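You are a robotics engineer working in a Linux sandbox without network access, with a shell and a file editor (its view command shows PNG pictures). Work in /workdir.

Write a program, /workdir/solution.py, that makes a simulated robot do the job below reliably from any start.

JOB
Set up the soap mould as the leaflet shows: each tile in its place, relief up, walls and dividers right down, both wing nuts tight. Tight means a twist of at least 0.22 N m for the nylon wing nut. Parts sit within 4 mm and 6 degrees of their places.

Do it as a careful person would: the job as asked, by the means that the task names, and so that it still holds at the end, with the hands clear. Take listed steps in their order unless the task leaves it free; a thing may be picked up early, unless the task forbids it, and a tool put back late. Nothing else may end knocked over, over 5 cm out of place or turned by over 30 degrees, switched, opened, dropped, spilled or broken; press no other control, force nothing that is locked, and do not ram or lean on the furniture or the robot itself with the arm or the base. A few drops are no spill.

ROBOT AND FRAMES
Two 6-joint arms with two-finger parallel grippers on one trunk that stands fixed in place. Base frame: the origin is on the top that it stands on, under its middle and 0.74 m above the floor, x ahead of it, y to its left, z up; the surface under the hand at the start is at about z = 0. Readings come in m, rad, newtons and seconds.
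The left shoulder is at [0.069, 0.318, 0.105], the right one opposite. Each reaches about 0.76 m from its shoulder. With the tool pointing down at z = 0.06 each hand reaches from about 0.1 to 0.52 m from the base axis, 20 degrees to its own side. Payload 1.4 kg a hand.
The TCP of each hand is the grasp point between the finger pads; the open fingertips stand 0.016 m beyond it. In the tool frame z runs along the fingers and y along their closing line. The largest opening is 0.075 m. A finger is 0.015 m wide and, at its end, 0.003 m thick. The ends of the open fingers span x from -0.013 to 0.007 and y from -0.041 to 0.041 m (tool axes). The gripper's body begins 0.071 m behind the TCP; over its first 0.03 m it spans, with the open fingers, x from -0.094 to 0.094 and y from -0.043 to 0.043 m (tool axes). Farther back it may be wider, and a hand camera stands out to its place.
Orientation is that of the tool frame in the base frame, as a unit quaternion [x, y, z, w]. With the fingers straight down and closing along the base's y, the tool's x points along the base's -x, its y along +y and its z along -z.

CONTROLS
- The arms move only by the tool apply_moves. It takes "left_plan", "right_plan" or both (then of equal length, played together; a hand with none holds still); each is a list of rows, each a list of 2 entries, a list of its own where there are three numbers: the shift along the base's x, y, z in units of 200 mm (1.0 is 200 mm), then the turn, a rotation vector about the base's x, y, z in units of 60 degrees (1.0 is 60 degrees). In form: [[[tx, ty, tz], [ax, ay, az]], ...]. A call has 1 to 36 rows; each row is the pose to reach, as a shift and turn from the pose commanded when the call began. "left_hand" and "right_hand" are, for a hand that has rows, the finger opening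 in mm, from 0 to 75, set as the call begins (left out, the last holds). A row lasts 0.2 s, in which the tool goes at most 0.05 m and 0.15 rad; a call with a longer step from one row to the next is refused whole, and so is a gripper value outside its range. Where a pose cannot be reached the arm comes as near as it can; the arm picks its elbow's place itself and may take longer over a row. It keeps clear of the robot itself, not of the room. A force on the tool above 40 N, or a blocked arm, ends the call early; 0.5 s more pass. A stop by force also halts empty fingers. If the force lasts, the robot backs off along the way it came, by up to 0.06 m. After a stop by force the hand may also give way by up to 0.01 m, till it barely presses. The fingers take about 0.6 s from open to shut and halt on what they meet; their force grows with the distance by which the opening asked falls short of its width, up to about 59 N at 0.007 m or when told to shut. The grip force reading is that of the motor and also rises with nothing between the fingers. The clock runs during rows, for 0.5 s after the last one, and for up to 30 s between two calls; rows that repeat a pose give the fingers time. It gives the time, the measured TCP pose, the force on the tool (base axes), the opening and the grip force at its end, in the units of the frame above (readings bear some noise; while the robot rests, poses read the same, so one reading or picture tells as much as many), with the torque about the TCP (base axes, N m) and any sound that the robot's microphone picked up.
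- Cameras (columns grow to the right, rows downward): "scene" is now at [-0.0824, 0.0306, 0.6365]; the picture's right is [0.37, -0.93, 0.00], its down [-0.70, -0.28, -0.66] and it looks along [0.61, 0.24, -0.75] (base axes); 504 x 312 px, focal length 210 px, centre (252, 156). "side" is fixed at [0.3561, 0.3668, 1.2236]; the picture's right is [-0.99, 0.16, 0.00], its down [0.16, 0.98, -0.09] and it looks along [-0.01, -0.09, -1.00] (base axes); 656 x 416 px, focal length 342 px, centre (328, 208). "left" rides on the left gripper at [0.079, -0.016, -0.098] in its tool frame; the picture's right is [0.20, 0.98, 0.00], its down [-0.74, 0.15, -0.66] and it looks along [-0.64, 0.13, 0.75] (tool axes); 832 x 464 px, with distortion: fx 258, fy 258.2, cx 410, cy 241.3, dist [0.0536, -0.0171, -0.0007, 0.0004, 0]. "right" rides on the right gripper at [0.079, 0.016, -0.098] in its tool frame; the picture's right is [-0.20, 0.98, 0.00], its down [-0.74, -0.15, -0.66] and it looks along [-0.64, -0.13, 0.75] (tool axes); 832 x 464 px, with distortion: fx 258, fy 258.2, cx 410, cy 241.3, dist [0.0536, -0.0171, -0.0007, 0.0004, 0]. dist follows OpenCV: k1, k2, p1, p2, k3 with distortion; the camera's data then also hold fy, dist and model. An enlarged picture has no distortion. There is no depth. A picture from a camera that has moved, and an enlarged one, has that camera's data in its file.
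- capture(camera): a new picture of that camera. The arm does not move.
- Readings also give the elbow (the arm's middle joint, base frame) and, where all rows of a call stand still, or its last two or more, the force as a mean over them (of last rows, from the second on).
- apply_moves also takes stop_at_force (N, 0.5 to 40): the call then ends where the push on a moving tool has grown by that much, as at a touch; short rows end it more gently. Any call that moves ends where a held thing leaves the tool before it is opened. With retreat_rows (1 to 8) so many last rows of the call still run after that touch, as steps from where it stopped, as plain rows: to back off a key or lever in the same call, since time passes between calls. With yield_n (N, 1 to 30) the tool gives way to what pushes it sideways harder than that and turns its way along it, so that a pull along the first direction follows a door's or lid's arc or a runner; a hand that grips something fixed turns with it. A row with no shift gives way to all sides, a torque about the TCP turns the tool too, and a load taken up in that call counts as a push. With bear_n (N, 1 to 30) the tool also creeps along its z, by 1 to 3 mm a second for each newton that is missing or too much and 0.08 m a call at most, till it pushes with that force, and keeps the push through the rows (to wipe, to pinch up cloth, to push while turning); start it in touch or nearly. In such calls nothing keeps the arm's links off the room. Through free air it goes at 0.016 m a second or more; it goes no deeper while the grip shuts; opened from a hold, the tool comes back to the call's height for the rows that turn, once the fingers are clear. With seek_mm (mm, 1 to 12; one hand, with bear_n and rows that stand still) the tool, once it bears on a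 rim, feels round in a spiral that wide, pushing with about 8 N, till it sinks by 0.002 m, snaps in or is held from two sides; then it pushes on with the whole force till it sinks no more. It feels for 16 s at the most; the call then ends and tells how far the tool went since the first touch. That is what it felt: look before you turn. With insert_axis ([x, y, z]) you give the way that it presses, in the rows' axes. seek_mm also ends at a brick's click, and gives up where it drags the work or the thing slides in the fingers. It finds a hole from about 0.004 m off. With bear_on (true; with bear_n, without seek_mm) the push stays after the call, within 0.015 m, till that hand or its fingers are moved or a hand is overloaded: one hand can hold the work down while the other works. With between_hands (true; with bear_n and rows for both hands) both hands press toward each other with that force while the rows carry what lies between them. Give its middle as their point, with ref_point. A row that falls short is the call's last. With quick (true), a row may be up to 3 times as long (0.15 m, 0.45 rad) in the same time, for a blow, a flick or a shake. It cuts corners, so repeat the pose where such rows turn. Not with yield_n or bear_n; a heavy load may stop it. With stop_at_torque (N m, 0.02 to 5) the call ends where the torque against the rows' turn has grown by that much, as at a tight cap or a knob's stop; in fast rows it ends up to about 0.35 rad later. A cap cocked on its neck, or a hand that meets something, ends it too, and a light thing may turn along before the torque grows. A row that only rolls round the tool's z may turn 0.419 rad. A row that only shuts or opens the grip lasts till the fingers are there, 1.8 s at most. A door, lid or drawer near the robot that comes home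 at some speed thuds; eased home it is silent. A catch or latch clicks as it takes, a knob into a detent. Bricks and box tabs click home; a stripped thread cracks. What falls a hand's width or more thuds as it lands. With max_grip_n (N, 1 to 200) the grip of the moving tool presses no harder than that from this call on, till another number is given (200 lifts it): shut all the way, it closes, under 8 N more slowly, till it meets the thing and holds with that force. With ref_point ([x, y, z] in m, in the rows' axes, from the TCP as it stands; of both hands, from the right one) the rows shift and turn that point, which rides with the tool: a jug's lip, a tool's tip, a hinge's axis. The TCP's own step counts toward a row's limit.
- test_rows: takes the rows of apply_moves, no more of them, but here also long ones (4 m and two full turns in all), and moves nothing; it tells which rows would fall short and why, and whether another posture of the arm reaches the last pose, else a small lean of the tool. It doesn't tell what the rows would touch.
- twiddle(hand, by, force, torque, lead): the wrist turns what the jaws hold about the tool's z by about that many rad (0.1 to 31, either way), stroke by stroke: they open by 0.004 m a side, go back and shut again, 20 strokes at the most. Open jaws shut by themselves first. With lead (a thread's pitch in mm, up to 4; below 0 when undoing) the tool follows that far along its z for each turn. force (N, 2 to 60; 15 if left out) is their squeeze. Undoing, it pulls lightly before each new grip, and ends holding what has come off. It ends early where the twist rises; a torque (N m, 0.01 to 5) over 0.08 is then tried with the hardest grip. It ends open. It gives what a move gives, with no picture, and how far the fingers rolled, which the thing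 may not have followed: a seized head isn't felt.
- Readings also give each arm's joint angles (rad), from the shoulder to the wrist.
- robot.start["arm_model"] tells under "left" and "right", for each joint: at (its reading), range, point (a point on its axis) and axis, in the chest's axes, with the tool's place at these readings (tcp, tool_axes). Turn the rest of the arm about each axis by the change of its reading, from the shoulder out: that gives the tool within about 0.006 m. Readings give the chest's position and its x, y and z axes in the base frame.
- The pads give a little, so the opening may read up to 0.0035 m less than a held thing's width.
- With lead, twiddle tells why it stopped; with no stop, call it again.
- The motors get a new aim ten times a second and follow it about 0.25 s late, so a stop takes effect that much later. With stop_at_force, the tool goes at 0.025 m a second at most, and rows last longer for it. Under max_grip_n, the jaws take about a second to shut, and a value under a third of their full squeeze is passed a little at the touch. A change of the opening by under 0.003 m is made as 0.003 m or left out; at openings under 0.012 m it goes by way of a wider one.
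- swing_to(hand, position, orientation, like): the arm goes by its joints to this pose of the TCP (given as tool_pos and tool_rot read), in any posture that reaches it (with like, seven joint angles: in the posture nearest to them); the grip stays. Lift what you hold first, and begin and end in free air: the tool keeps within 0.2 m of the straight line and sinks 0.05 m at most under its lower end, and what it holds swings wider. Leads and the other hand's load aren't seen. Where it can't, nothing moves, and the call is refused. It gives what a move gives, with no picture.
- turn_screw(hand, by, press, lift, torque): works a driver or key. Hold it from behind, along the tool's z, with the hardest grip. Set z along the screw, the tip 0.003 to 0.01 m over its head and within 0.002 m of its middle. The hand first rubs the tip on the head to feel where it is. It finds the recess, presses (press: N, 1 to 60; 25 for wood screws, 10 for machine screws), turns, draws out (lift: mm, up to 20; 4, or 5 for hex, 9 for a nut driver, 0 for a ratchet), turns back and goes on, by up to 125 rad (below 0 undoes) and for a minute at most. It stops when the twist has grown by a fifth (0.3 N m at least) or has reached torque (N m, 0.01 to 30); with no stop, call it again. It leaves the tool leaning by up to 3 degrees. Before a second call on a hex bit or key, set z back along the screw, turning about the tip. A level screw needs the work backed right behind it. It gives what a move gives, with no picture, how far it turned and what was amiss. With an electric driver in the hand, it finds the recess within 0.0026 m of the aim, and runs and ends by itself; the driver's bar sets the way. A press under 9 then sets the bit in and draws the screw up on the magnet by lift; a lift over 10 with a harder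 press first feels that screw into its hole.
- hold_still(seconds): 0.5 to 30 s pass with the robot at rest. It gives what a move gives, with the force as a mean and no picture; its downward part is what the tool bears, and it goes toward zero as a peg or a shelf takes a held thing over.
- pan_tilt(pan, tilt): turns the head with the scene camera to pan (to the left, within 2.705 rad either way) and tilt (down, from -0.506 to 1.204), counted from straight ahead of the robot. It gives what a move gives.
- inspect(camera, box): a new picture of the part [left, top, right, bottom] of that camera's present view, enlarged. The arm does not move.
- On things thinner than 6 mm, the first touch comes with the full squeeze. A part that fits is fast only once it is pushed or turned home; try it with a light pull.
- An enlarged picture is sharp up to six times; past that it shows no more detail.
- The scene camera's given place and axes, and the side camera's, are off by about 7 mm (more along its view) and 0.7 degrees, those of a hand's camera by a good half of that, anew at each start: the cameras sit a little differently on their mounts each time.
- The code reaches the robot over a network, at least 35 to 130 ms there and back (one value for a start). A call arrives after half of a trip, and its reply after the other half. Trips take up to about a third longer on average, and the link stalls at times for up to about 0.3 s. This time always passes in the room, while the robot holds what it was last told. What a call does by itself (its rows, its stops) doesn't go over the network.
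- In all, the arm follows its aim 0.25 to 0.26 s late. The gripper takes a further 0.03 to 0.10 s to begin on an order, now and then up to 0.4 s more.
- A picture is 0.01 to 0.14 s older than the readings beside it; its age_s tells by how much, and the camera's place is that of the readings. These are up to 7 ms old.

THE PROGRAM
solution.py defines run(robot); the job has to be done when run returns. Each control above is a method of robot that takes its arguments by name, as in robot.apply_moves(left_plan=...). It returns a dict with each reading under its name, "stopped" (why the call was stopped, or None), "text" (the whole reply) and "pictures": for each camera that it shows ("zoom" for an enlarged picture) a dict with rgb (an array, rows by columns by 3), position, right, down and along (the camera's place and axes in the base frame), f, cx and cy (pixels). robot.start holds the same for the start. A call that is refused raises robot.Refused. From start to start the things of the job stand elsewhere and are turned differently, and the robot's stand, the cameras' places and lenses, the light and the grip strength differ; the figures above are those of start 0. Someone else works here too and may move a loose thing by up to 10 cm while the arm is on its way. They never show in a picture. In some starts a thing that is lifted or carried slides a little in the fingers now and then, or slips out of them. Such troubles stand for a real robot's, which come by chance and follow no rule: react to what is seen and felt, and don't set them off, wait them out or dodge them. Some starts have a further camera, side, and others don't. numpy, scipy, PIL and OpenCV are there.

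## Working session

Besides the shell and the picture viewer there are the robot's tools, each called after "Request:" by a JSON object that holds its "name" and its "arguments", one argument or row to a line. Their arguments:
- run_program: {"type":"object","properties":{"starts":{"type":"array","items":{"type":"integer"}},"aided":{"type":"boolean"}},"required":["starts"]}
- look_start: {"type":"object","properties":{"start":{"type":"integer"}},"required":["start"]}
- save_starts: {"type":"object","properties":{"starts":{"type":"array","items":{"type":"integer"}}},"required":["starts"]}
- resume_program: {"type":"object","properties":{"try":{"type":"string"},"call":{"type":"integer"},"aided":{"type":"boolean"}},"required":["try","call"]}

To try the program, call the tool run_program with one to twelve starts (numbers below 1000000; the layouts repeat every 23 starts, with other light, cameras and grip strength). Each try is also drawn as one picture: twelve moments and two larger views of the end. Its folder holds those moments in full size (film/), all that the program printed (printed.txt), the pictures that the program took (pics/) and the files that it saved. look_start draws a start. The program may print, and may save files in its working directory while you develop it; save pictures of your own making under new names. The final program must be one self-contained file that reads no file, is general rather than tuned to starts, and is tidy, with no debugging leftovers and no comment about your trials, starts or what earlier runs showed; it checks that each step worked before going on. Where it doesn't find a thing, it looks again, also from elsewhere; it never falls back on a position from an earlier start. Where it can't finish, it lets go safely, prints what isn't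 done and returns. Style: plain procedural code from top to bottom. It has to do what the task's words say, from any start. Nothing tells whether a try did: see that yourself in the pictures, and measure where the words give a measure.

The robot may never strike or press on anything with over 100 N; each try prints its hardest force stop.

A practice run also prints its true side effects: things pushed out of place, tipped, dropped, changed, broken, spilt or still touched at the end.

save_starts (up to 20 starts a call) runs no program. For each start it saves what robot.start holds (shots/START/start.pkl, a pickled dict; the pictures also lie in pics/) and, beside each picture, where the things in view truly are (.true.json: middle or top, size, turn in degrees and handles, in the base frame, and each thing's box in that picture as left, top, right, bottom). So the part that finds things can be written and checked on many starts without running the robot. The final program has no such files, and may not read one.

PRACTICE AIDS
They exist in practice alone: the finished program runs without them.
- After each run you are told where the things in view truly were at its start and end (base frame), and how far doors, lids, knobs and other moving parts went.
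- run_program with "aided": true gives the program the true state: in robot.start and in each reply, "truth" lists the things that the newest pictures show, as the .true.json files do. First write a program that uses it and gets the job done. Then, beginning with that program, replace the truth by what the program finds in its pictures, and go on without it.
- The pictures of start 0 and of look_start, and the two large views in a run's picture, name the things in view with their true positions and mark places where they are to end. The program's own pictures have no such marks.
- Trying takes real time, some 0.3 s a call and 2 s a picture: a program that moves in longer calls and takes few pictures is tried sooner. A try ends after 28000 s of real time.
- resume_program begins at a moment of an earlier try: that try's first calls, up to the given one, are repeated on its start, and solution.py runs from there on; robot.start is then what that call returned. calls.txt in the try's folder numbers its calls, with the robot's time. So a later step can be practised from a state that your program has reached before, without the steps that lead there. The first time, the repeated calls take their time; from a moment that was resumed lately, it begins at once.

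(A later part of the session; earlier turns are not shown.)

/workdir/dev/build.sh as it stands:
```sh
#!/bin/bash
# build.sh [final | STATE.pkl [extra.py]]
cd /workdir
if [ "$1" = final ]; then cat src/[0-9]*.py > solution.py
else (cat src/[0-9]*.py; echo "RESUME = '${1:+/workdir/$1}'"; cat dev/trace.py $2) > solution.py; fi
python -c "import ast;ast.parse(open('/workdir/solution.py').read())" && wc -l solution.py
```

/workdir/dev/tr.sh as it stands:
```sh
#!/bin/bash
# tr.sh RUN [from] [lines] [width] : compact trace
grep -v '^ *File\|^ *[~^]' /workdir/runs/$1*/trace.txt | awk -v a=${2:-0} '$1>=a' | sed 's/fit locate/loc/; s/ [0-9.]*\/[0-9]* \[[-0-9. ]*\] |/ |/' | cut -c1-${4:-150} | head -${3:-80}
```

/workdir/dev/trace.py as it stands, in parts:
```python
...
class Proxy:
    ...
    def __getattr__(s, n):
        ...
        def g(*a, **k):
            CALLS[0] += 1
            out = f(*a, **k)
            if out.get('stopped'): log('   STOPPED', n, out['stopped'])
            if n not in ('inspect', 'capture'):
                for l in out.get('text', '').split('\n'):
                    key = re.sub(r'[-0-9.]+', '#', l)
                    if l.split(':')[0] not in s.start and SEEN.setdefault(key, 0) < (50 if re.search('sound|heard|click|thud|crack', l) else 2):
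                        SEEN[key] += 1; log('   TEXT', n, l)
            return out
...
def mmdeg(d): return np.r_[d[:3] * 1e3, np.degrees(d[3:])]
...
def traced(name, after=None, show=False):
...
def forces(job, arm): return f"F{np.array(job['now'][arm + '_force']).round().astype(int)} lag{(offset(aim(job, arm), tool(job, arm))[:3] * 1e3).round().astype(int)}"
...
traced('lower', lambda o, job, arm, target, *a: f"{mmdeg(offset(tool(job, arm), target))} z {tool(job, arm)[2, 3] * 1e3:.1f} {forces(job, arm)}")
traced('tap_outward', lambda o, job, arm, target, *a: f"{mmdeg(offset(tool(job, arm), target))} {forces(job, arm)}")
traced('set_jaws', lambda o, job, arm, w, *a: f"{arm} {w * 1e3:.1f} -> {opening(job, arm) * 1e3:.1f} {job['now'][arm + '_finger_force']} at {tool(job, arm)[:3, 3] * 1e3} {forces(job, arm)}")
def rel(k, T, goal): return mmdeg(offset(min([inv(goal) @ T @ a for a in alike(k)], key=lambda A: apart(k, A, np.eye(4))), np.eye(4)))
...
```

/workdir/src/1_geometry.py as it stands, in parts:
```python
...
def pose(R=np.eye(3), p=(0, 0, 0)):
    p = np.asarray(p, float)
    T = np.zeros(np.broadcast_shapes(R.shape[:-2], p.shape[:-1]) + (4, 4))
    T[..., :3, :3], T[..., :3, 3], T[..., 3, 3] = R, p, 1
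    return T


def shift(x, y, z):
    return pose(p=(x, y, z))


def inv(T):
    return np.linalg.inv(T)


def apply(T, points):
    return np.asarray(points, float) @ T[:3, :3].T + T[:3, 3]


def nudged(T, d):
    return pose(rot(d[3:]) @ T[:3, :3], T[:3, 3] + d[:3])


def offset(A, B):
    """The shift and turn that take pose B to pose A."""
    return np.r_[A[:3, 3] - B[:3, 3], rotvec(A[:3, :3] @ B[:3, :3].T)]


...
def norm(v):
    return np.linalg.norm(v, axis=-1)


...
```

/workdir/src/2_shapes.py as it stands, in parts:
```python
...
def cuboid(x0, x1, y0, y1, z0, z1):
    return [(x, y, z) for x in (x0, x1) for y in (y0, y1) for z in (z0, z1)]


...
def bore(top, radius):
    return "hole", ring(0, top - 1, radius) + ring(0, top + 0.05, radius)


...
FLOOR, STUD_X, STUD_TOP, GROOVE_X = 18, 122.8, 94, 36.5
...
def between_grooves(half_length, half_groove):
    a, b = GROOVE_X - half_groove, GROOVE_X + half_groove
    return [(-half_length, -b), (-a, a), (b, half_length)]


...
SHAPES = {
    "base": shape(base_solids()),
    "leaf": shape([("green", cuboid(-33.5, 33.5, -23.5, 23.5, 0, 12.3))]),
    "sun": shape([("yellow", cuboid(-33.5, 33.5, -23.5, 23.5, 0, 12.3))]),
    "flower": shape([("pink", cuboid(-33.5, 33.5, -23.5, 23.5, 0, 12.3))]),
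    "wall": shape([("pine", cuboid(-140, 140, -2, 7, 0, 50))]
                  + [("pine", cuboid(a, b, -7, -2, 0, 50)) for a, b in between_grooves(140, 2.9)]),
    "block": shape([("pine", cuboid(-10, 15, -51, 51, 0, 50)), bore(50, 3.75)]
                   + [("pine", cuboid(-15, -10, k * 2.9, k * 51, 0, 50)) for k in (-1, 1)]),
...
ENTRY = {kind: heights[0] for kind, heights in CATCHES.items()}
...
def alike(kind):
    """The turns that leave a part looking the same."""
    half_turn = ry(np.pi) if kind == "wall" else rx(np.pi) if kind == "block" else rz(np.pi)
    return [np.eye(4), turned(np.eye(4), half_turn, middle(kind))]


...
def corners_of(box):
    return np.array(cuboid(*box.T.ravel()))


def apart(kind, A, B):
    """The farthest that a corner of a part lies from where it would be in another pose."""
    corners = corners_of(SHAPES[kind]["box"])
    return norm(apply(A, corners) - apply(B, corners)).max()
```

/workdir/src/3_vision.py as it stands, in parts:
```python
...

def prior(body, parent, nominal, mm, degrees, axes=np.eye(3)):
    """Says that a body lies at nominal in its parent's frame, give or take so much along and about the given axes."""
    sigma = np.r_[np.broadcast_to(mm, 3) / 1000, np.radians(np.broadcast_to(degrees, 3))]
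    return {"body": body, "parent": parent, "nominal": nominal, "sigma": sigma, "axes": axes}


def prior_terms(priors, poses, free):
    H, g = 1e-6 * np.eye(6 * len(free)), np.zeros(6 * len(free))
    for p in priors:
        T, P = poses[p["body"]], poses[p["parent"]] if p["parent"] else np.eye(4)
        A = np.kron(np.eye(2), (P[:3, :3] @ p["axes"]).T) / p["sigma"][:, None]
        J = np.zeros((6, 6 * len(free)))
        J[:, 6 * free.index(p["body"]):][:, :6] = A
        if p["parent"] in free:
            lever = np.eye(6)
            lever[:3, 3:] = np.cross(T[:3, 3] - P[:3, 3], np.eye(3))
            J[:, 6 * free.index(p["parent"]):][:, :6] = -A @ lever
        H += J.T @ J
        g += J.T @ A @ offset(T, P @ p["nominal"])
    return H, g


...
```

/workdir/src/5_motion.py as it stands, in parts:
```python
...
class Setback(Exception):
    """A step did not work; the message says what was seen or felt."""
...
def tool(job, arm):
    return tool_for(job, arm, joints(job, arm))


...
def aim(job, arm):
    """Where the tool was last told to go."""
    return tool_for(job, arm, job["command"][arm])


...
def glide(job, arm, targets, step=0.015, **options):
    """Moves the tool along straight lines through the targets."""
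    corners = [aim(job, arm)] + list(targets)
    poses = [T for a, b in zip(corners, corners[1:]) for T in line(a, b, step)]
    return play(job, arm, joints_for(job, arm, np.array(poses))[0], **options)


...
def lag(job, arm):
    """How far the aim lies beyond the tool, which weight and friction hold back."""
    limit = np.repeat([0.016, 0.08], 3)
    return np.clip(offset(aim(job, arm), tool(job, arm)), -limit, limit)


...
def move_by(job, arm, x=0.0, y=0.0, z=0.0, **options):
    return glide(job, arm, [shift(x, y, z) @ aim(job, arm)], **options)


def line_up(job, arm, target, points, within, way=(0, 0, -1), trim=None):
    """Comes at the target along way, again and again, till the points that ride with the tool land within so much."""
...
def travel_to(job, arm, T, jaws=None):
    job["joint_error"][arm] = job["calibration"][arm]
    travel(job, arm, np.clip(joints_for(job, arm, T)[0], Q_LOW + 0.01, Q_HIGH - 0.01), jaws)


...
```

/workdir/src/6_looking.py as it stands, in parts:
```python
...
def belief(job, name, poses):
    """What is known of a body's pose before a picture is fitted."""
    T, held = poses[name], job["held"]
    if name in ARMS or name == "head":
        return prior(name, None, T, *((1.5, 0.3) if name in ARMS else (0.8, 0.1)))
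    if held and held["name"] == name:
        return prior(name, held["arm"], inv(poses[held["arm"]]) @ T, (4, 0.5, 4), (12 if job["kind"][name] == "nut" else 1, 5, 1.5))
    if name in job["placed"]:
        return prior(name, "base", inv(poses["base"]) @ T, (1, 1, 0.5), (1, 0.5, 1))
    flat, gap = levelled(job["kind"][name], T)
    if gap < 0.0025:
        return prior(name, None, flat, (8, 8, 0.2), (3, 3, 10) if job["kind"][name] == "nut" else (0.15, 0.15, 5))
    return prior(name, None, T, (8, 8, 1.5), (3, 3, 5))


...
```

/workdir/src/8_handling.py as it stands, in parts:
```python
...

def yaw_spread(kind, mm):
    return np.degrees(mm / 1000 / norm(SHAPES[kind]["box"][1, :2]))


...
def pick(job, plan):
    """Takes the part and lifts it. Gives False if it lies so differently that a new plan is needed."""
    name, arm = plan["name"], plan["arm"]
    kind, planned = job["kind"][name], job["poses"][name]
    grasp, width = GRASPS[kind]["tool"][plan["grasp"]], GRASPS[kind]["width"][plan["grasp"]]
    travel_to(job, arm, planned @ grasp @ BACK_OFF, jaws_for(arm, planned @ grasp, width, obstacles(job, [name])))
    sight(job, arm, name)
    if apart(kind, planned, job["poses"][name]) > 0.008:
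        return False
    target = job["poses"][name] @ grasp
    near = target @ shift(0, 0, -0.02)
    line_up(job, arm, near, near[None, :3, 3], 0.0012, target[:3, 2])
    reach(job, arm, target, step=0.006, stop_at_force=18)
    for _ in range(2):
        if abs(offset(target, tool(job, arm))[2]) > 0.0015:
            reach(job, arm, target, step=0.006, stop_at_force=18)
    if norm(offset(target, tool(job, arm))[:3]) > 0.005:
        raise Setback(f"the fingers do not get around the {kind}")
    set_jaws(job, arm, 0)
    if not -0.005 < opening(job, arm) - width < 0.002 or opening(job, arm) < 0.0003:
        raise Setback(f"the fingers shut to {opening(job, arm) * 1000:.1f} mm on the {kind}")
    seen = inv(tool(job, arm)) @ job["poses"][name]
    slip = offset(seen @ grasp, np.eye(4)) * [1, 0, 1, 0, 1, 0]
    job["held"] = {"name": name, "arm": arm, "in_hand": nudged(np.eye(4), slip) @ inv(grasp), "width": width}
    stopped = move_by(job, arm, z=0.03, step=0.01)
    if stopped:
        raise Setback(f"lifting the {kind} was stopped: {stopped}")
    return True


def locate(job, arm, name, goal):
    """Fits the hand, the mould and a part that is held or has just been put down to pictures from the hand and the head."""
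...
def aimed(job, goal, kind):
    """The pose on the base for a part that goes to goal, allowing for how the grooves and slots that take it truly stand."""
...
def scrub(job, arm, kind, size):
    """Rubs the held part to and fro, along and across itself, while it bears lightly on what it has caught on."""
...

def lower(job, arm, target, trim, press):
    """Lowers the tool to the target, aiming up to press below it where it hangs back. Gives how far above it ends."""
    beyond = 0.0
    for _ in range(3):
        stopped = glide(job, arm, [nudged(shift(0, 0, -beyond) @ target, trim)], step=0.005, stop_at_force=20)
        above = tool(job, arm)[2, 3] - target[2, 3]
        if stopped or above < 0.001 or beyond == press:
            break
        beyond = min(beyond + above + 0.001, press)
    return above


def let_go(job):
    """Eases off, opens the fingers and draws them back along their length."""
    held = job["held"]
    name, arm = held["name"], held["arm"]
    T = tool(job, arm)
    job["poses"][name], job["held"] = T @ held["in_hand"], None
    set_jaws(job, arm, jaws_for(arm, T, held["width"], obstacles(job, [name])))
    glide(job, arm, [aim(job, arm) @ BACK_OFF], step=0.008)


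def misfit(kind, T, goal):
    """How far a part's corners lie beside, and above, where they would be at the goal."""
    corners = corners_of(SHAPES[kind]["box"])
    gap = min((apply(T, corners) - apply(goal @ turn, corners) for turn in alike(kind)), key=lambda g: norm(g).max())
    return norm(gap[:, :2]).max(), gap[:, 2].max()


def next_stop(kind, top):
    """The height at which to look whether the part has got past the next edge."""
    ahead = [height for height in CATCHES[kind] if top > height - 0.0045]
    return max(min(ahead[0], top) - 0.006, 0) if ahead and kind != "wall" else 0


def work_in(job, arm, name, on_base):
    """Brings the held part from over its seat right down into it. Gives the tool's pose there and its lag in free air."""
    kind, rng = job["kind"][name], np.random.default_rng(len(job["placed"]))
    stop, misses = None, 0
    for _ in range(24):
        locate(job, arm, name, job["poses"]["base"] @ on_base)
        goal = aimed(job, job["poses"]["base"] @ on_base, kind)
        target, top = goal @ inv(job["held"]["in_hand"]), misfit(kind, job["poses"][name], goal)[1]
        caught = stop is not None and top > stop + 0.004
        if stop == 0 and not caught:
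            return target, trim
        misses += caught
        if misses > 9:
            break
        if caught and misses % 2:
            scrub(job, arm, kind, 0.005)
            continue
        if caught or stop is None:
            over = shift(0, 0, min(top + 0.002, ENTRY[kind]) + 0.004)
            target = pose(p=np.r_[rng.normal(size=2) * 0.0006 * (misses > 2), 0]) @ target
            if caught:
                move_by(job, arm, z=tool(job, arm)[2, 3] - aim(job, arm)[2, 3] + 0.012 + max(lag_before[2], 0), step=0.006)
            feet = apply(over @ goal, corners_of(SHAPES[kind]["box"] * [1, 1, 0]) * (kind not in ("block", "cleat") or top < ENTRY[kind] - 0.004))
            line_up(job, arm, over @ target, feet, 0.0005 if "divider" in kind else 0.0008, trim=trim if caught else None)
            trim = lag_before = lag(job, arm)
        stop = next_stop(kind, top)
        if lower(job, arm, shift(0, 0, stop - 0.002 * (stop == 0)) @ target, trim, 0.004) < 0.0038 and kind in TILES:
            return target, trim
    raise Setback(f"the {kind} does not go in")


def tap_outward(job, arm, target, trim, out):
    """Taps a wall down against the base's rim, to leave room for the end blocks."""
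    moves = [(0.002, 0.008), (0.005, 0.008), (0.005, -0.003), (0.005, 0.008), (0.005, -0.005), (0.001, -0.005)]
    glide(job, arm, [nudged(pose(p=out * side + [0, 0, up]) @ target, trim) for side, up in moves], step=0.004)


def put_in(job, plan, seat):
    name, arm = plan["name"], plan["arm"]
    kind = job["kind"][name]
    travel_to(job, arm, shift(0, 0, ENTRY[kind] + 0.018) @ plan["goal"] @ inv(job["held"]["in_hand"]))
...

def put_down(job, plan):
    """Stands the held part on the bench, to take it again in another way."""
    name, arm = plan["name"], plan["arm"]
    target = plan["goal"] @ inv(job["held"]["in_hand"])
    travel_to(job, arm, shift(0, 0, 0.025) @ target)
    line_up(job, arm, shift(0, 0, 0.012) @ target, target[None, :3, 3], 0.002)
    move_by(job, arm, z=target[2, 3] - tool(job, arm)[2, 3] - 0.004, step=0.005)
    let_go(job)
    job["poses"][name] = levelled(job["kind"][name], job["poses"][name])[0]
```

View /workdir/dev/a.png

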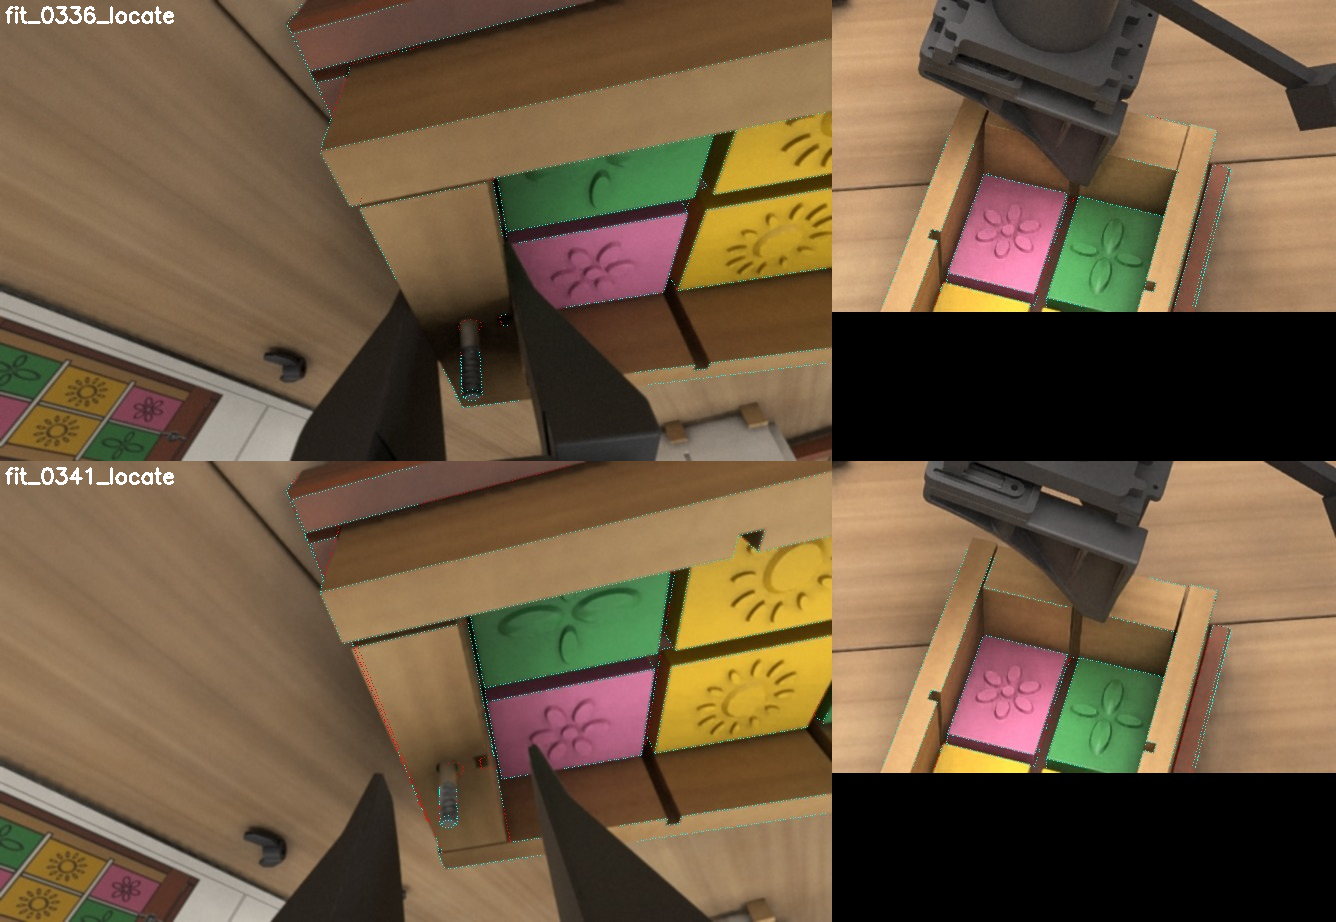

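```bash
cd /workdir && python - <<'EOF'
p='src/2_shapes.py'; s=open(p).read()
s=s.replace('''for a, b in between_grooves(140, 2.9)]),''','''for a, b in between_grooves(140, 2.9)]
                  + [("hole", cuboid(x - 2.9, x + 2.9, -6.7, -2, 0.5, 49.5)) for x in (-GROOVE_X, GROOVE_X)]),''')
s=s.replace('''[("pine", cuboid(-10, 15, -51, 51, 0, 50)), bore(50, 3.75)]''','''[("pine", cuboid(-10, 15, -51, 51, 0, 50)), bore(50, 3.75), ("hole", cuboid(-14.7, -10, -2.9, 2.9, 0.5, 49.5))]''')
open(p,'w').write(s)

p='src/3_vision.py'; s=open(p).read()
s=s.replace('''def prior(body, parent, nominal, mm, degrees, axes=np.eye(3)):
    """Says that a body lies at nominal in its parent's frame, give or take so much along and about the given axes."""
    sigma = np.r_[np.broadcast_to(mm, 3) / 1000, np.radians(np.broadcast_to(degrees, 3))]
    return {"body": body, "parent": parent, "nominal": nominal, "sigma": sigma, "axes": axes}
''','''def prior(body, parent, nominal, mm, degrees, pivot=None):
    """Says that a body lies at nominal in its parent's frame, give or take a shift and a turn about the pivot."""
    sigma = np.r_[np.broadcast_to(mm, 3) / 1000, np.radians(np.broadcast_to(degrees, 3))]
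    return {"body": body, "parent": parent, "nominal": nominal, "sigma": sigma, "pivot": nominal[:3, 3] if pivot is None else pivot}


def lever(arm_of_lever):
    """Takes a shift and turn to the shift and turn of a point that lies so far off."""
    L = np.eye(6)
    L[:3, 3:] = np.cross(arm_of_lever, np.eye(3))
    return L
''')
old=s[s.index('        A = np.kron('):s.index('        H += J.T @ J\n')]
s=s.replace(old,'''        A = np.kron(np.eye(2), P[:3, :3].T) / p["sigma"][:, None] @ lever(P[:3, :3] @ (p["pivot"] - p["nominal"][:3, 3]))
        J = np.zeros((6, 6 * len(free)))
        J[:, 6 * free.index(p["body"]):][:, :6] = A
        if p["parent"] in free:
            J[:, 6 * free.index(p["parent"]):][:, :6] = -A @ lever(T[:3, 3] - P[:3, 3])
''')
open(p,'w').write(s)

p='src/6_looking.py'; s=open(p).read()
s=s.replace('''        return prior(name, held["arm"], inv(poses[held["arm"]]) @ T, (4, 0.5, 4), (12 if job["kind"][name] == "nut" else 1, 5, 1.5))
''','''        slide = 0.3 if held["checked"] else 3
        return prior(name, held["arm"], inv(poses[held["arm"]]) @ T, (slide, 0.3, slide),
                     (12 if job["kind"][name] == "nut" else 0.4, 4, 0.4), pivot=np.array([-0.004, 0, 0.002]))
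''')
s=s.replace('''        return prior(name, "base", inv(poses["base"]) @ T, (1, 1, 0.5), (1, 0.5, 1))
''','''        play = (0.3, 0.3, 0.5) if job["kind"][name] in ("block", "cleat") else (0.5, 0.6, 0.5)
        return prior(name, "base", nearest_alike(job["kind"][name], job["placed"][name], inv(poses["base"]) @ T), play, (0.5, 0.3, 1))
''')
open(p,'w').write(s)
p='src/2_shapes.py'; s=open(p).read()
s+='''

def nearest_alike(kind, goal, T):
    return min((goal @ turn for turn in alike(kind)), key=lambda A: apart(kind, A, T))
'''
open(p,'w').write(s)

p='src/8_handling.py'; s=open(p).read()
s=s.replace('''"width": width}
    stopped = move_by''','''"width": width, "checked": False}
    stopped = move_by''')
old=s[s.index('def lower('):s.index('def let_go(')]
s=s.replace(old,'''def lower(job, arm, target):
    """Lowers the tool to the target, pressing lightly where it hangs back. Gives how far above it ends."""
    for n in range(4):
        error = offset(target, tool(job, arm))
        down = max(error[2] - 0.0005, -PRESS - lag(job, arm)[2]) if n else error[2]
        if n and down > -0.0015:
            break
        if glide(job, arm, [nudged(aim(job, arm), np.r_[error[:2] / 2, down, error[3:] / 2])], step=0.005, stop_at_force=20):
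            break
    return tool(job, arm)[2, 3] - target[2, 3]


def ease_off(job, arm):
    glide(job, arm, [shift(0, 0, 0.002) @ tool(job, arm)])


''')
s=s.replace('''def yaw_spread(''','''PRESS = 0.009


def yaw_spread(''')
s=s.replace('''    gap = min((apply(T, corners) - apply(goal @ turn, corners) for turn in alike(kind)), key=lambda g: norm(g).max())
''','''    gap = apply(T, corners) - apply(nearest_alike(kind, goal, T), corners)
''')
old=s[s.index('def work_in('):s.index('def put_down(')]
s=s.replace(old,'''def work_in(job, arm, name, on_base):
    """Brings the held part from over its seat right down into it, edge by edge, and tries again where it catches."""
    kind, rng = job["kind"][name], np.random.default_rng(len(job["placed"]))
    stop, trim, misses, unsure = None, None, 0, True
    while misses < 10:
        if unsure:
            locate(job, arm, name, job["poses"]["base"] @ on_base)
            job["held"]["checked"] = True
        goal = aimed(job, job["poses"]["base"] @ on_base, kind)
        target = goal @ inv(job["held"]["in_hand"])
        top = misfit(kind, tool(job, arm) @ job["held"]["in_hand"], goal)[1]
        caught = stop is not None and top > stop + 0.004
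        if stop == 0 and not caught:
            return
        misses += caught
        if caught and misses % 2:
            scrub(job, arm, kind, 0.006)
        else:
            if caught or stop is None:
                over = shift(0, 0, min(top + 0.002, ENTRY[kind]) + 0.004)
                target = pose(p=np.r_[rng.normal(size=2) * 0.0006 * (misses > 2), 0]) @ target
                if caught:
                    glide(job, arm, [nudged(shift(0, 0, 0.008) @ tool(job, arm), trim)], step=0.006)
                on_stud = kind in ("block", "cleat") and top > ENTRY[kind] - 0.004
                feet = apply(over @ goal, corners_of(SHAPES[kind]["box"] * [1, 1, 0]) * (not on_stud))
                line_up(job, arm, over @ target, feet, 0.0005 if "divider" in kind else 0.0008, trim=trim)
                trim = lag(job, arm)
            stop = next_stop(kind, top)
        above = lower(job, arm, shift(0, 0, stop - 0.002 * (stop == 0)) @ target)
        unsure = above > 0.003 + 0.002 * (stop == 0) or kind == "wall" or "divider" in kind
    raise Setback(f"the {kind} does not go in")


def push_outward(job, arm, out):
    """Raises a wall just off the floor and sets it down against the base's rim, to leave room for the end blocks."""
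    seated = tool(job, arm)
    ease_off(job, arm)
    for _ in range(5):
        if tool(job, arm)[2, 3] < seated[2, 3] + 0.0012:
            move_by(job, arm, z=0.0025)
    move_by(job, arm, *(0.006 * out), step=0.003)
    lower(job, arm, pose(p=0.001 * out - [0, 0, 0.001]) @ seated)


def put_in(job, plan, seat):
    name, arm = plan["name"], plan["arm"]
    kind, on_base = job["kind"][name], inv(job["poses"]["base"]) @ plan["goal"]
    travel_to(job, arm, shift(0, 0, ENTRY[kind] + 0.018) @ plan["goal"] @ inv(job["held"]["in_hand"]))
    work_in(job, arm, name, on_base)
    if kind == "wall":
        push_outward(job, arm, job["poses"]["base"][:3, :3] @ seat[:3, 1])
    ease_off(job, arm)
    let_go(job)
    job["placed"][name], job["poses"][name] = seat, job["poses"]["base"] @ on_base
    locate(job, arm, name, job["poses"][name])
    beside, above = misfit(kind, job["poses"][name], job["poses"]["base"] @ seat)
    if beside > 0.003 or above > 0.0025:
        del job["placed"][name]
        raise Setback(f"the {kind} sits {beside * 1000:.1f} mm beside and {above * 1000:.1f} mm above its place")


''')
open(p,'w').write(s)
p='dev/trace.py'; s=open(p).read()
s=s.replace("traced('tap_outward', lambda o, job, arm, target, *a: f\"{mmdeg(offset(tool(job, arm), target))} {forces(job, arm)}\")\n","")
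s=s.replace("if l.split(':')[0] not in s.start and","if l.split(':')[0] not in s.start and 'mean force' not in l and")
open(p,'w').write(s)
EOF
python - <<'EOF'
exec(open('/workdir/dev/lib.py').read())
d=np.array([0,0,0,0.01,0.02,-0.03]); r=np.array([1.,2,3]); print(lever(r)@d, np.cross(d[3:],r))
EOF
dev/build.sh runs/016_start25/state_0300.pkl
```

```text
[ 0.12 -0.06  0.    0.01  0.02 -0.03] [ 0.12 -0.06  0.  ]
1847 solution.py
```

Request:
{"name": "resume_program", "arguments": {
  "try": "016_start25",
  "call": 300
}}

```text
start 25: the program ran to its end; ended at 757 s after 206 calls; force stops 0; side effects: none; picture: runs/018_start25/film.png
truly, at the start (base frame, m): mould base middle [0.234, -0.049, 0.047], turned 159.0 degrees; flower tile middle [0.346, -0.232, 0.007], turned 176.0 degrees; sun tile middle [0.51, -0.32, 0.007], turned 21.0 degrees; leaf tile middle [0.326, -0.542, 0.007], turned -146.0 degrees; leaf tile middle [0.476, -0.223, 0.007], turned -1.0 degrees; sun tile middle [0.244, -0.232, 0.007], turned 173.0 degrees; flower tile middle [0.41, -0.413, 0.007], turned -35.0 degrees; long divider middle [0.356, 0.271, 0.03], turned 0.0 degrees; side wall middle [0.376, 0.128, 0.025], turned -4.0 degrees; end block middle [0.18, -0.379, 0.025], turned -21.0 degrees; short divider middle [0.286, 0.319, 0.03], turned 0.0 degrees; clamp cleat middle [0.171, 0.406, 0.012], turned -59.0 degrees; side wall middle [0.365, 0.202, 0.025], turned -11.0 degrees; end block middle [0.53, -0.533, 0.025], turned 20.0 degrees; short divider middle [0.426, 0.319, 0.03], turned 0.0 degrees; clamp cleat middle [0.374, 0.416, 0.012], turned -82.0 degrees
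truly, at the end (base frame, m): mould base middle [0.233, -0.05, 0.047], turned 159.0 degrees; flower tile middle [0.155, -0.048, 0.025], turned 159.0 degrees; sun tile middle [0.223, -0.074, 0.025], turned -21.0 degrees; leaf tile middle [0.175, 0.001, 0.025], turned -21.0 degrees; leaf tile middle [0.291, -0.101, 0.025], turned -21.0 degrees; sun tile middle [0.243, -0.024, 0.025], turned -21.0 degrees; flower tile middle [0.311, -0.051, 0.025], turned 159.0 degrees; long divider middle [0.233, -0.05, 0.043], turned -21.0 degrees; side wall middle [0.211, -0.104, 0.043], turned 159.0 degrees; end block middle [0.119, -0.005, 0.043], turned 159.0 degrees; short divider middle [0.198, -0.037, 0.043], turned -111.0 degrees; clamp cleat middle [0.348, -0.094, 0.07], turned -21.0 degrees; side wall middle [0.254, 0.006, 0.043], turned -21.0 degrees; end block middle [0.348, -0.094, 0.043], turned -21.0 degrees; short divider middle [0.266, -0.064, 0.043], turned -111.0 degrees; clamp cleat middle [0.118, -0.005, 0.07], turned 158.0 degrees
```

```bash
cd /workdir && dev/tr.sh 018 0 100 130
```

```text
300 ==== next_move t=496 real=0
300 plan_move block 2 right g22 seat 0 cost 1.3 hops 1
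302 fit sight x1 right | block 2 0.88/216 [0. 0. 0. 0. 0. 0.1]
303 line_up [0. -1.1 0.8 -0.1 -0.2 0.3] F[0 1 0] lag[-1 1 -6]
305 set_jaws right 0.0 -> 29.5 50.2 at [421.3 -367.6 38.5] F[0 0 2] lag[-1 3 -3]
309 loc x1 right | block 2 0.91/259 [-1.8 0.1 0.2 0. -0.1 0. ]
309 misfit block [3.9 88.5] [-2. 3. 87.8 -0.6 0.9 0. ]
311 line_up [0. 0.3 0.7 0.1 -0.2 -0.1] F[2 1 0] lag[1 -3 4]
314 lower [-1.1 -0.6 4.8 0.4 -0.6 0. ] z 131.1 F[0 1 6] lag[3 -2 -9]
316 loc x1 right | block 2 0.91/238 [-0.2 -0.3 0.2 0.2 -0.1 0. ]
316 misfit block [2. 75.8] [-1.4 0.3 75. 0.8 -0.6 0.2]
317 scrub z 117.3 F[0 0 -1] lag[1 -1 5]
320 lower [0.1 0.1 -0.1 0. -0.1 0.2] z 126.4 F[2 1 0] lag[1 -2 0]
320 misfit block [0.3 70. ] [-0.1 0. 69.9 0. -0.1 0.2]
321 lower [0.8 0. 0.8 0.1 -0.2 0.1] z 101.2 F[2 2 0] lag[0 -2 0]
321 misfit block [1. 45.] [0.8 0.3 44.8 0.2 -0.2 0.1]
323 lower [0. 0.4 -1.4 0. -0.3 0. ] z 62.1 F[-1 -1 0] lag[1 -2 -3]
323 misfit block [0.5 5.8] [0. 0.5 5.6 0.1 -0.3 0. ]
326 lower [0.8 -0.1 1.5 0. -0.3 -0.2] z 56.0 F[0 1 4] lag[-1 -2 -8]
326 misfit block [1.2 -0.3] [1. 0.3 -0.5 0.1 -0.2 -0.2]
328 set_jaws right 44.3 -> 44.6 0.1 at [340.5 -96.1 56.3] F[-1 0 0] lag[1 0 2]
331 loc x1 right | block 2 0.71/255 [0.3 0.3 0.5 0.2 0.3 -0.3]
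331 misfit block [1. 0.8] [-0.3 -0.3 0.5 -0.2 -0.3 -0.3]
331 ==== next_move t=541 real=29
331 plan_move long divider 1 left g23 seat 0 cost 1.4 hops 1
333 TEXT apply_moves left joints allow a turn about the tool's z of: [2.269, -2.094]
334 fit sight x1 left | long divider 1 0.84/162 [1.1 -1.2 -0.6 -1.6 -0.6 0. ]
335 TEXT apply_moves left joints allow a turn about the tool's z of: [2.269, -2.094]
337 line_up [0.7 -0.4 -1.1 -0.3 0.3 -0.1] F[0 0 1] lag[-1 1 -3]
341 set_jaws left 0.0 -> 3.1 49.8 at [346.4 275.6 49.9] F[0 0 0] lag[0 1 0]
346 loc x1 left | long divider 1 0.94/218 [-1.4 0.4 1. -0.4 -0.4 0.5]
346 misfit long divider [3.2 63. ] [-2.1 -1.3 61.5 -1.1 -0.8 -0.5]
350 line_up [-0.1 0. -1.5 0. -0.1 0.2] F[1 -2 0] lag[-2 -1 5]
351 lower [-0.1 -0.2 0.1 -0.1 -0.2 0.2] z 108.3 F[2 -3 0] lag[-2 0 5]
354 loc x1 left | long divider 1 0.79/205 [0.2 -0.1 0. 0. 0.2 0.1]
354 misfit long divider [0.7 44.2] [-0.4 -0.1 44. 0. 0.1 0.1]
356 lower [0. 0.1 0.6 -0.3 -0.2 0.1] z 71.8 F[1 -3 0] lag[-2 0 2]
359 loc x1 left | long divider 1 0.91/189 [-0.2 0.2 0. -0.1 -0.3 0. ]
359 misfit long divider [1. 8.5] [-0.5 -0.3 7.4 0.2 0.6 0.2]
362 lower [-0.4 0.1 0.5 -0.4 -0.3 -0.1] z 67.3 F[0 1 0] lag[-2 -1 -5]
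365 loc x1 left | long divider 1 0.90/169 [0.1 0.2 -0.1 -0.2 0.2 0. ]
365 misfit long divider [0.4 3.7] [0. -0.1 3.3 0.1 0.2 0. ]
367 lower [1.5 0. 0.9 -0.2 -0.2 0.1] z 63.1 F[-1 3 2] lag[-3 0 -7]
370 loc x1 left | long divider 1 0.93/120 [0. 0. 0. 0. 0. 0.]
370 misfit long divider [1. -0.5] [-0.9 0.2 -1.2 0.1 0.3 0. ]
372 set_jaws left 22.0 -> 22.1 0.0 at [226.3 -44.7 63.3] F[0 1 0] lag[0 0 2]
376 loc x1 left | long divider 1 0.87/167 [0.4 0.6 -0.4 -0.4 0.2 0.2]
376 misfit long divider [1.3 0. ] [0.4 0.6 -0.4 -0.4 0.2 0.2]
376 ==== next_move t=586 real=66
376 plan_move short divider 2 left g1529 seat 1 cost 2.2 hops 1
378 fit sight x1 left | short divider 2 0.93/151 [-1.3 -1.2 0.9 -1.2 0.9 0.1]
380 line_up [0.2 0.2 0.4 -0.2 -0.1 -0.3] F[1 0 2] lag[-1 0 -4]
382 set_jaws left 0.0 -> 3.1 50.3 at [293.9 323. 55.5] F[0 1 2] lag[0 1 -4]
386 loc x1 left | short divider 2 0.97/180 [-1. 0.2 0.7 -0.3 -1.2 0.4]
386 misfit short divider [1.2 73.9] [0.2 1.3 72.6 1. -1.3 0. ]
391 line_up [0.1 -0.5 -2.6 0.3 0.1 -0.1] F[1 -2 1] lag[-1 1 3]
392 lower [-0.2 -0.3 0.5 0.4 0.2 -0.1] z 111.9 F[1 -3 1] lag[-1 1 3]
394 loc x1 left | short divider 2 0.95/177 [0.2 0. 0. 0. 0.2 0. ]
394 misfit short divider [0.9 43.8] [0.5 -0.6 43.6 -0.4 0.2 0.2]
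395 lower [-0.7 0.1 -1. 0.3 0.2 0.2] z 85.5 F[0 -3 0] lag[0 1 4]
397 loc x1 left | short divider 2 0.97/150 [-0.4 0.2 0.2 -0.1 -0.3 0. ]
397 misfit short divider [1. 18.5] [0.6 -0.7 18.2 -0.3 -0.2 0.1]
398 lower [-0.2 0.3 -0.1 -0.3 0.2 0.1] z 74.4 F[1 -4 1] lag[0 0 4]
400 loc x1 left | short divider 2 0.96/109 [-0.7 0.1 0.4 -0.1 -0.6 0.1]
400 misfit short divider [1.2 7.2] [1.1 -0.6 6.3 0. -0.9 0. ]
404 lower [-0.9 -0.4 3. -0.8 0.1 0. ] z 68.7 F[0 -1 4] lag[2 1 -9]
406 loc x1 left | short divider 2 0.95/102 [-0.2 0.1 0.1 -0.1 -0.2 0.1]
406 misfit short divider [1.5 2.6] [1.4 -0.4 1.5 0.2 -1.2 0. ]
408 set_jaws left 16.8 -> 17.0 0.0 at [185.8 -48.4 69.8] F[1 2 0] lag[0 0 2]
411 loc x1 left | short divider 2 0.96/139 [0.9 0.8 0.2 -0.2 0.2 0.2]
411 misfit short divider [1.6 0.5] [0.8 -0.9 0.2 0.2 0.2 0.2]
411 ==== next_move t=625 real=98
411 plan_move short divider 1 left g1496 seat 0 cost 2.6 hops 1
413 fit sight x1 left | short divider 1 0.94/123 [-1.3 -1.1 0.4 -1.2 0.2 0.2]
418 line_up [-0.3 -0.1 -0.7 0. 0. 0.1] F[-1 1 0] lag[1 0 -3]
421 set_jaws left 0.0 -> 3.1 50.0 at [393. 324.4 54.5] F[-1 0 2] lag[-3 -1 -4]
425 loc x1 left | short divider 1 0.90/163 [-1. 0.2 0.6 -0.4 0.1 0.4]
425 misfit short divider [3.5 73.5] [-0.4 2.9 73.2 1.2 -0.2 0.6]
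431 line_up [0. 0.3 -1.9 0.1 0.2 -0.2] F[2 -2 1] lag[-2 -1 -2]
432 lower [-0.3 -0.4 -0.7 0. 0.2 -0.2] z 110.2 F[3 -2 1] lag[-2 -1 -1]
434 loc x1 left | short divider 1 0.91/137 [0.1 0.1 0.1 -0.3 0.3 0.1]
434 misfit short divider [1.2 43.1] [0.4 -0.7 42.9 0.2 0.2 -0.2]
435 lower [-0.7 0.4 -0.4 0.1 -0.2 -0.2] z 85.4 F[2 -2 0] lag[-1 -1 -1]
437 loc x1 left | short divider 1 0.89/98 [-0.1 0.3 0. -0.3 -0.3 0.2]
437 misfit short divider [1.5 18.8] [0.7 -0.5 18.6 0.6 -0.1 -0.4]
439 lower [0.2 -0.1 0.7 -0.2 -0.4 0. ] z 74.6 F[-1 2 0] lag[-1 -1 -6]
441 loc x1 left | short divider 1 0.84/53 [0.3 0. 0.1 0. 0.2 0.2]
441 misfit short divider [1.5 7.9] [0.6 -0.5 7.8 0.5 0.1 -0.4]
442 lower [-0.8 -0.2 3. 0. -0.2 -0.5] z 68.0 F[1 0 3] lag[-1 -1 -9]
444 loc x1 left | short divider 1 0.86/47 [-1.2 -0.1 0.2 0.1 -1.6 0.4]
444 misfit short divider [2.3 2.6] [1.8 -0.7 1.2 0.3 -1.5 -0.7]
446 set_jaws left 14.6 -> 15.1 0.0 at [268.6 -36.8 68.3] F[0 0 0] lag[0 0 2]
449 loc x1 left | short divider 1 0.95/144 [0.8 0.3 0.2 -0.4 0.2 0.4]
449 misfit short divider [1.5 0.6] [0.3 -0.8 0.2 0.2 0.4 0.4]
449 ==== next_move t=670 real=134
449 plan_move cleat 2 left g947 seat 1 cost 2.1 hops 1
451 fit sight x1 left | cleat 2 0.97/223 [0. -0.3 0. 0. 0. -0.1]
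453 line_up [0.5 -0.2 2.8 0.2 -0.5 0.4] F[0 0 1] lag[-3 2 -6]
455 set_jaws left 0.0 -> 29.3 50.3 at [362.4 421.5 30.9] F[-2 0 2] lag[-3 2 -5]
459 loc x2 left | cleat 2 0.67/225 [0.2 0.1 -0.5 -0.3 0.9 0.2]
```

```bash
cd /workdir && dev/tr.sh 018 459 100 130; ls runs/018_start25/state*; cp -r src dev/src_018
```

```text
459 loc x2 left | cleat 2 0.67/225 [0.2 0.1 -0.5 -0.3 0.9 0.2]
459 misfit cleat [2.7 45. ] [1.5 0.9 42.5 1.8 0. 0.7]
462 line_up [-0.1 -0.5 1.8 -0.2 0. -0.2] F[-1 1 0] lag[0 1 0]
464 lower [0.1 0.2 -0.6 -0.2 -0.1 -0.1] z 107.9 F[1 1 0] lag[-1 1 -1]
464 misfit cleat [0.3 19.6] [0.1 0.2 19.4 -0.1 -0.1 -0.1]
466 lower [-0.3 0.3 -0.3 -0.6 -0.2 0.1] z 92.2 F[0 0 1] lag[0 0 -4]
466 misfit cleat [0.5 4.4] [-0.2 -0.1 3.7 -0.5 -0.4 0.1]
468 lower [0. 0.3 2.5 -0.3 -0.1 -0.1] z 89.0 F[0 1 4] lag[0 0 -9]
468 misfit cleat [0.4 0.9] [-0.1 0.2 0.5 -0.3 -0.2 -0.1]
470 set_jaws left 36.1 -> 36.5 0.0 at [112.6 0.5 89.5] F[0 1 -1] lag[0 0 1]
473 loc x2 left | cleat 2 0.67/256 [0.6 0.3 -0.3 0. 0.2 -0.4]
473 misfit cleat [1.3 -0.2] [0.6 0.3 -0.3 0. 0.2 -0.4]
473 ==== next_move t=705 real=159
473 plan_move cleat 1 left g515 seat 0 cost 2.9 hops 1
475 fit sight x1 left | cleat 1 0.72/191 [0.4 0.5 0. 0. 0. -0.3]
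477 line_up [-0.8 0. -0.6 -0.2 0.6 0. ] F[1 0 0] lag[-2 0 -3]
479 set_jaws left 0.0 -> 29.5 49.5 at [164.9 412. 29.6] F[1 -1 1] lag[-2 1 -1]
483 loc x1 left | cleat 1 0.87/228 [-1.7 -0.2 -0.8 0.2 -4.5 0.3]
483 misfit cleat [7.5 56.5] [-1.6 -6.7 48.4 -5.7 1.4 -0.2]
488 line_up [0.7 0.7 -0.9 0.2 0. 0.1] F[3 -3 0] lag[1 2 7]
491 lower [0.1 -0.3 5.2 -1.1 -0.5 0. ] z 112.1 F[1 0 4] lag[1 2 -9]
493 loc x1 left | cleat 1 0.77/259 [0.1 -0.1 -0.1 0. 0. 0. ]
493 misfit cleat [3.2 26.9] [0.8 3. 25.5 0.8 0.7 -0.2]
494 scrub z 98.1 F[-1 -1 -1] lag[0 0 5]
495 lower [0. 1. -2.6 0.6 -0.5 -0.1] z 104.3 F[-2 0 -1] lag[-1 -1 8]
495 misfit cleat [1.4 18.4] [0.2 -1.3 17.3 -0.7 0.3 -0.1]
498 lower [-0.6 0.2 -0.3 0. -0.4 -0.1] z 90.5 F[1 -1 1] lag[0 -1 -1]
498 misfit cleat [0.8 3.9] [0.5 0. 3.6 -0.1 0.4 -0.1]
501 lower [-0.3 -0.6 3.1 -0.9 0.1 0.1] z 87.9 F[0 0 3] lag[1 0 -9]
501 misfit cleat [1.1 2.3] [-0.1 1.1 1.2 0.8 0.2 0.1]
503 set_jaws left 36.4 -> 36.5 0.0 at [343.7 -82.7 88.4] F[-1 0 -1] lag[1 0 1]
506 loc x1 left | cleat 1 0.89/390 [0.2 0.1 -0.1 0. 0.2 0.1]
506 misfit cleat [0.4 0. ] [0.2 0.1 -0.1 0. 0.2 0.1]
506 end real=207
runs/018_start25/state_0300.pkl
runs/018_start25/state_0331.pkl
runs/018_start25/state_0376.pkl
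runs/018_start25/state_0411.pkl
runs/018_start25/state_0449.pkl
runs/018_start25/state_0473.pkl
```

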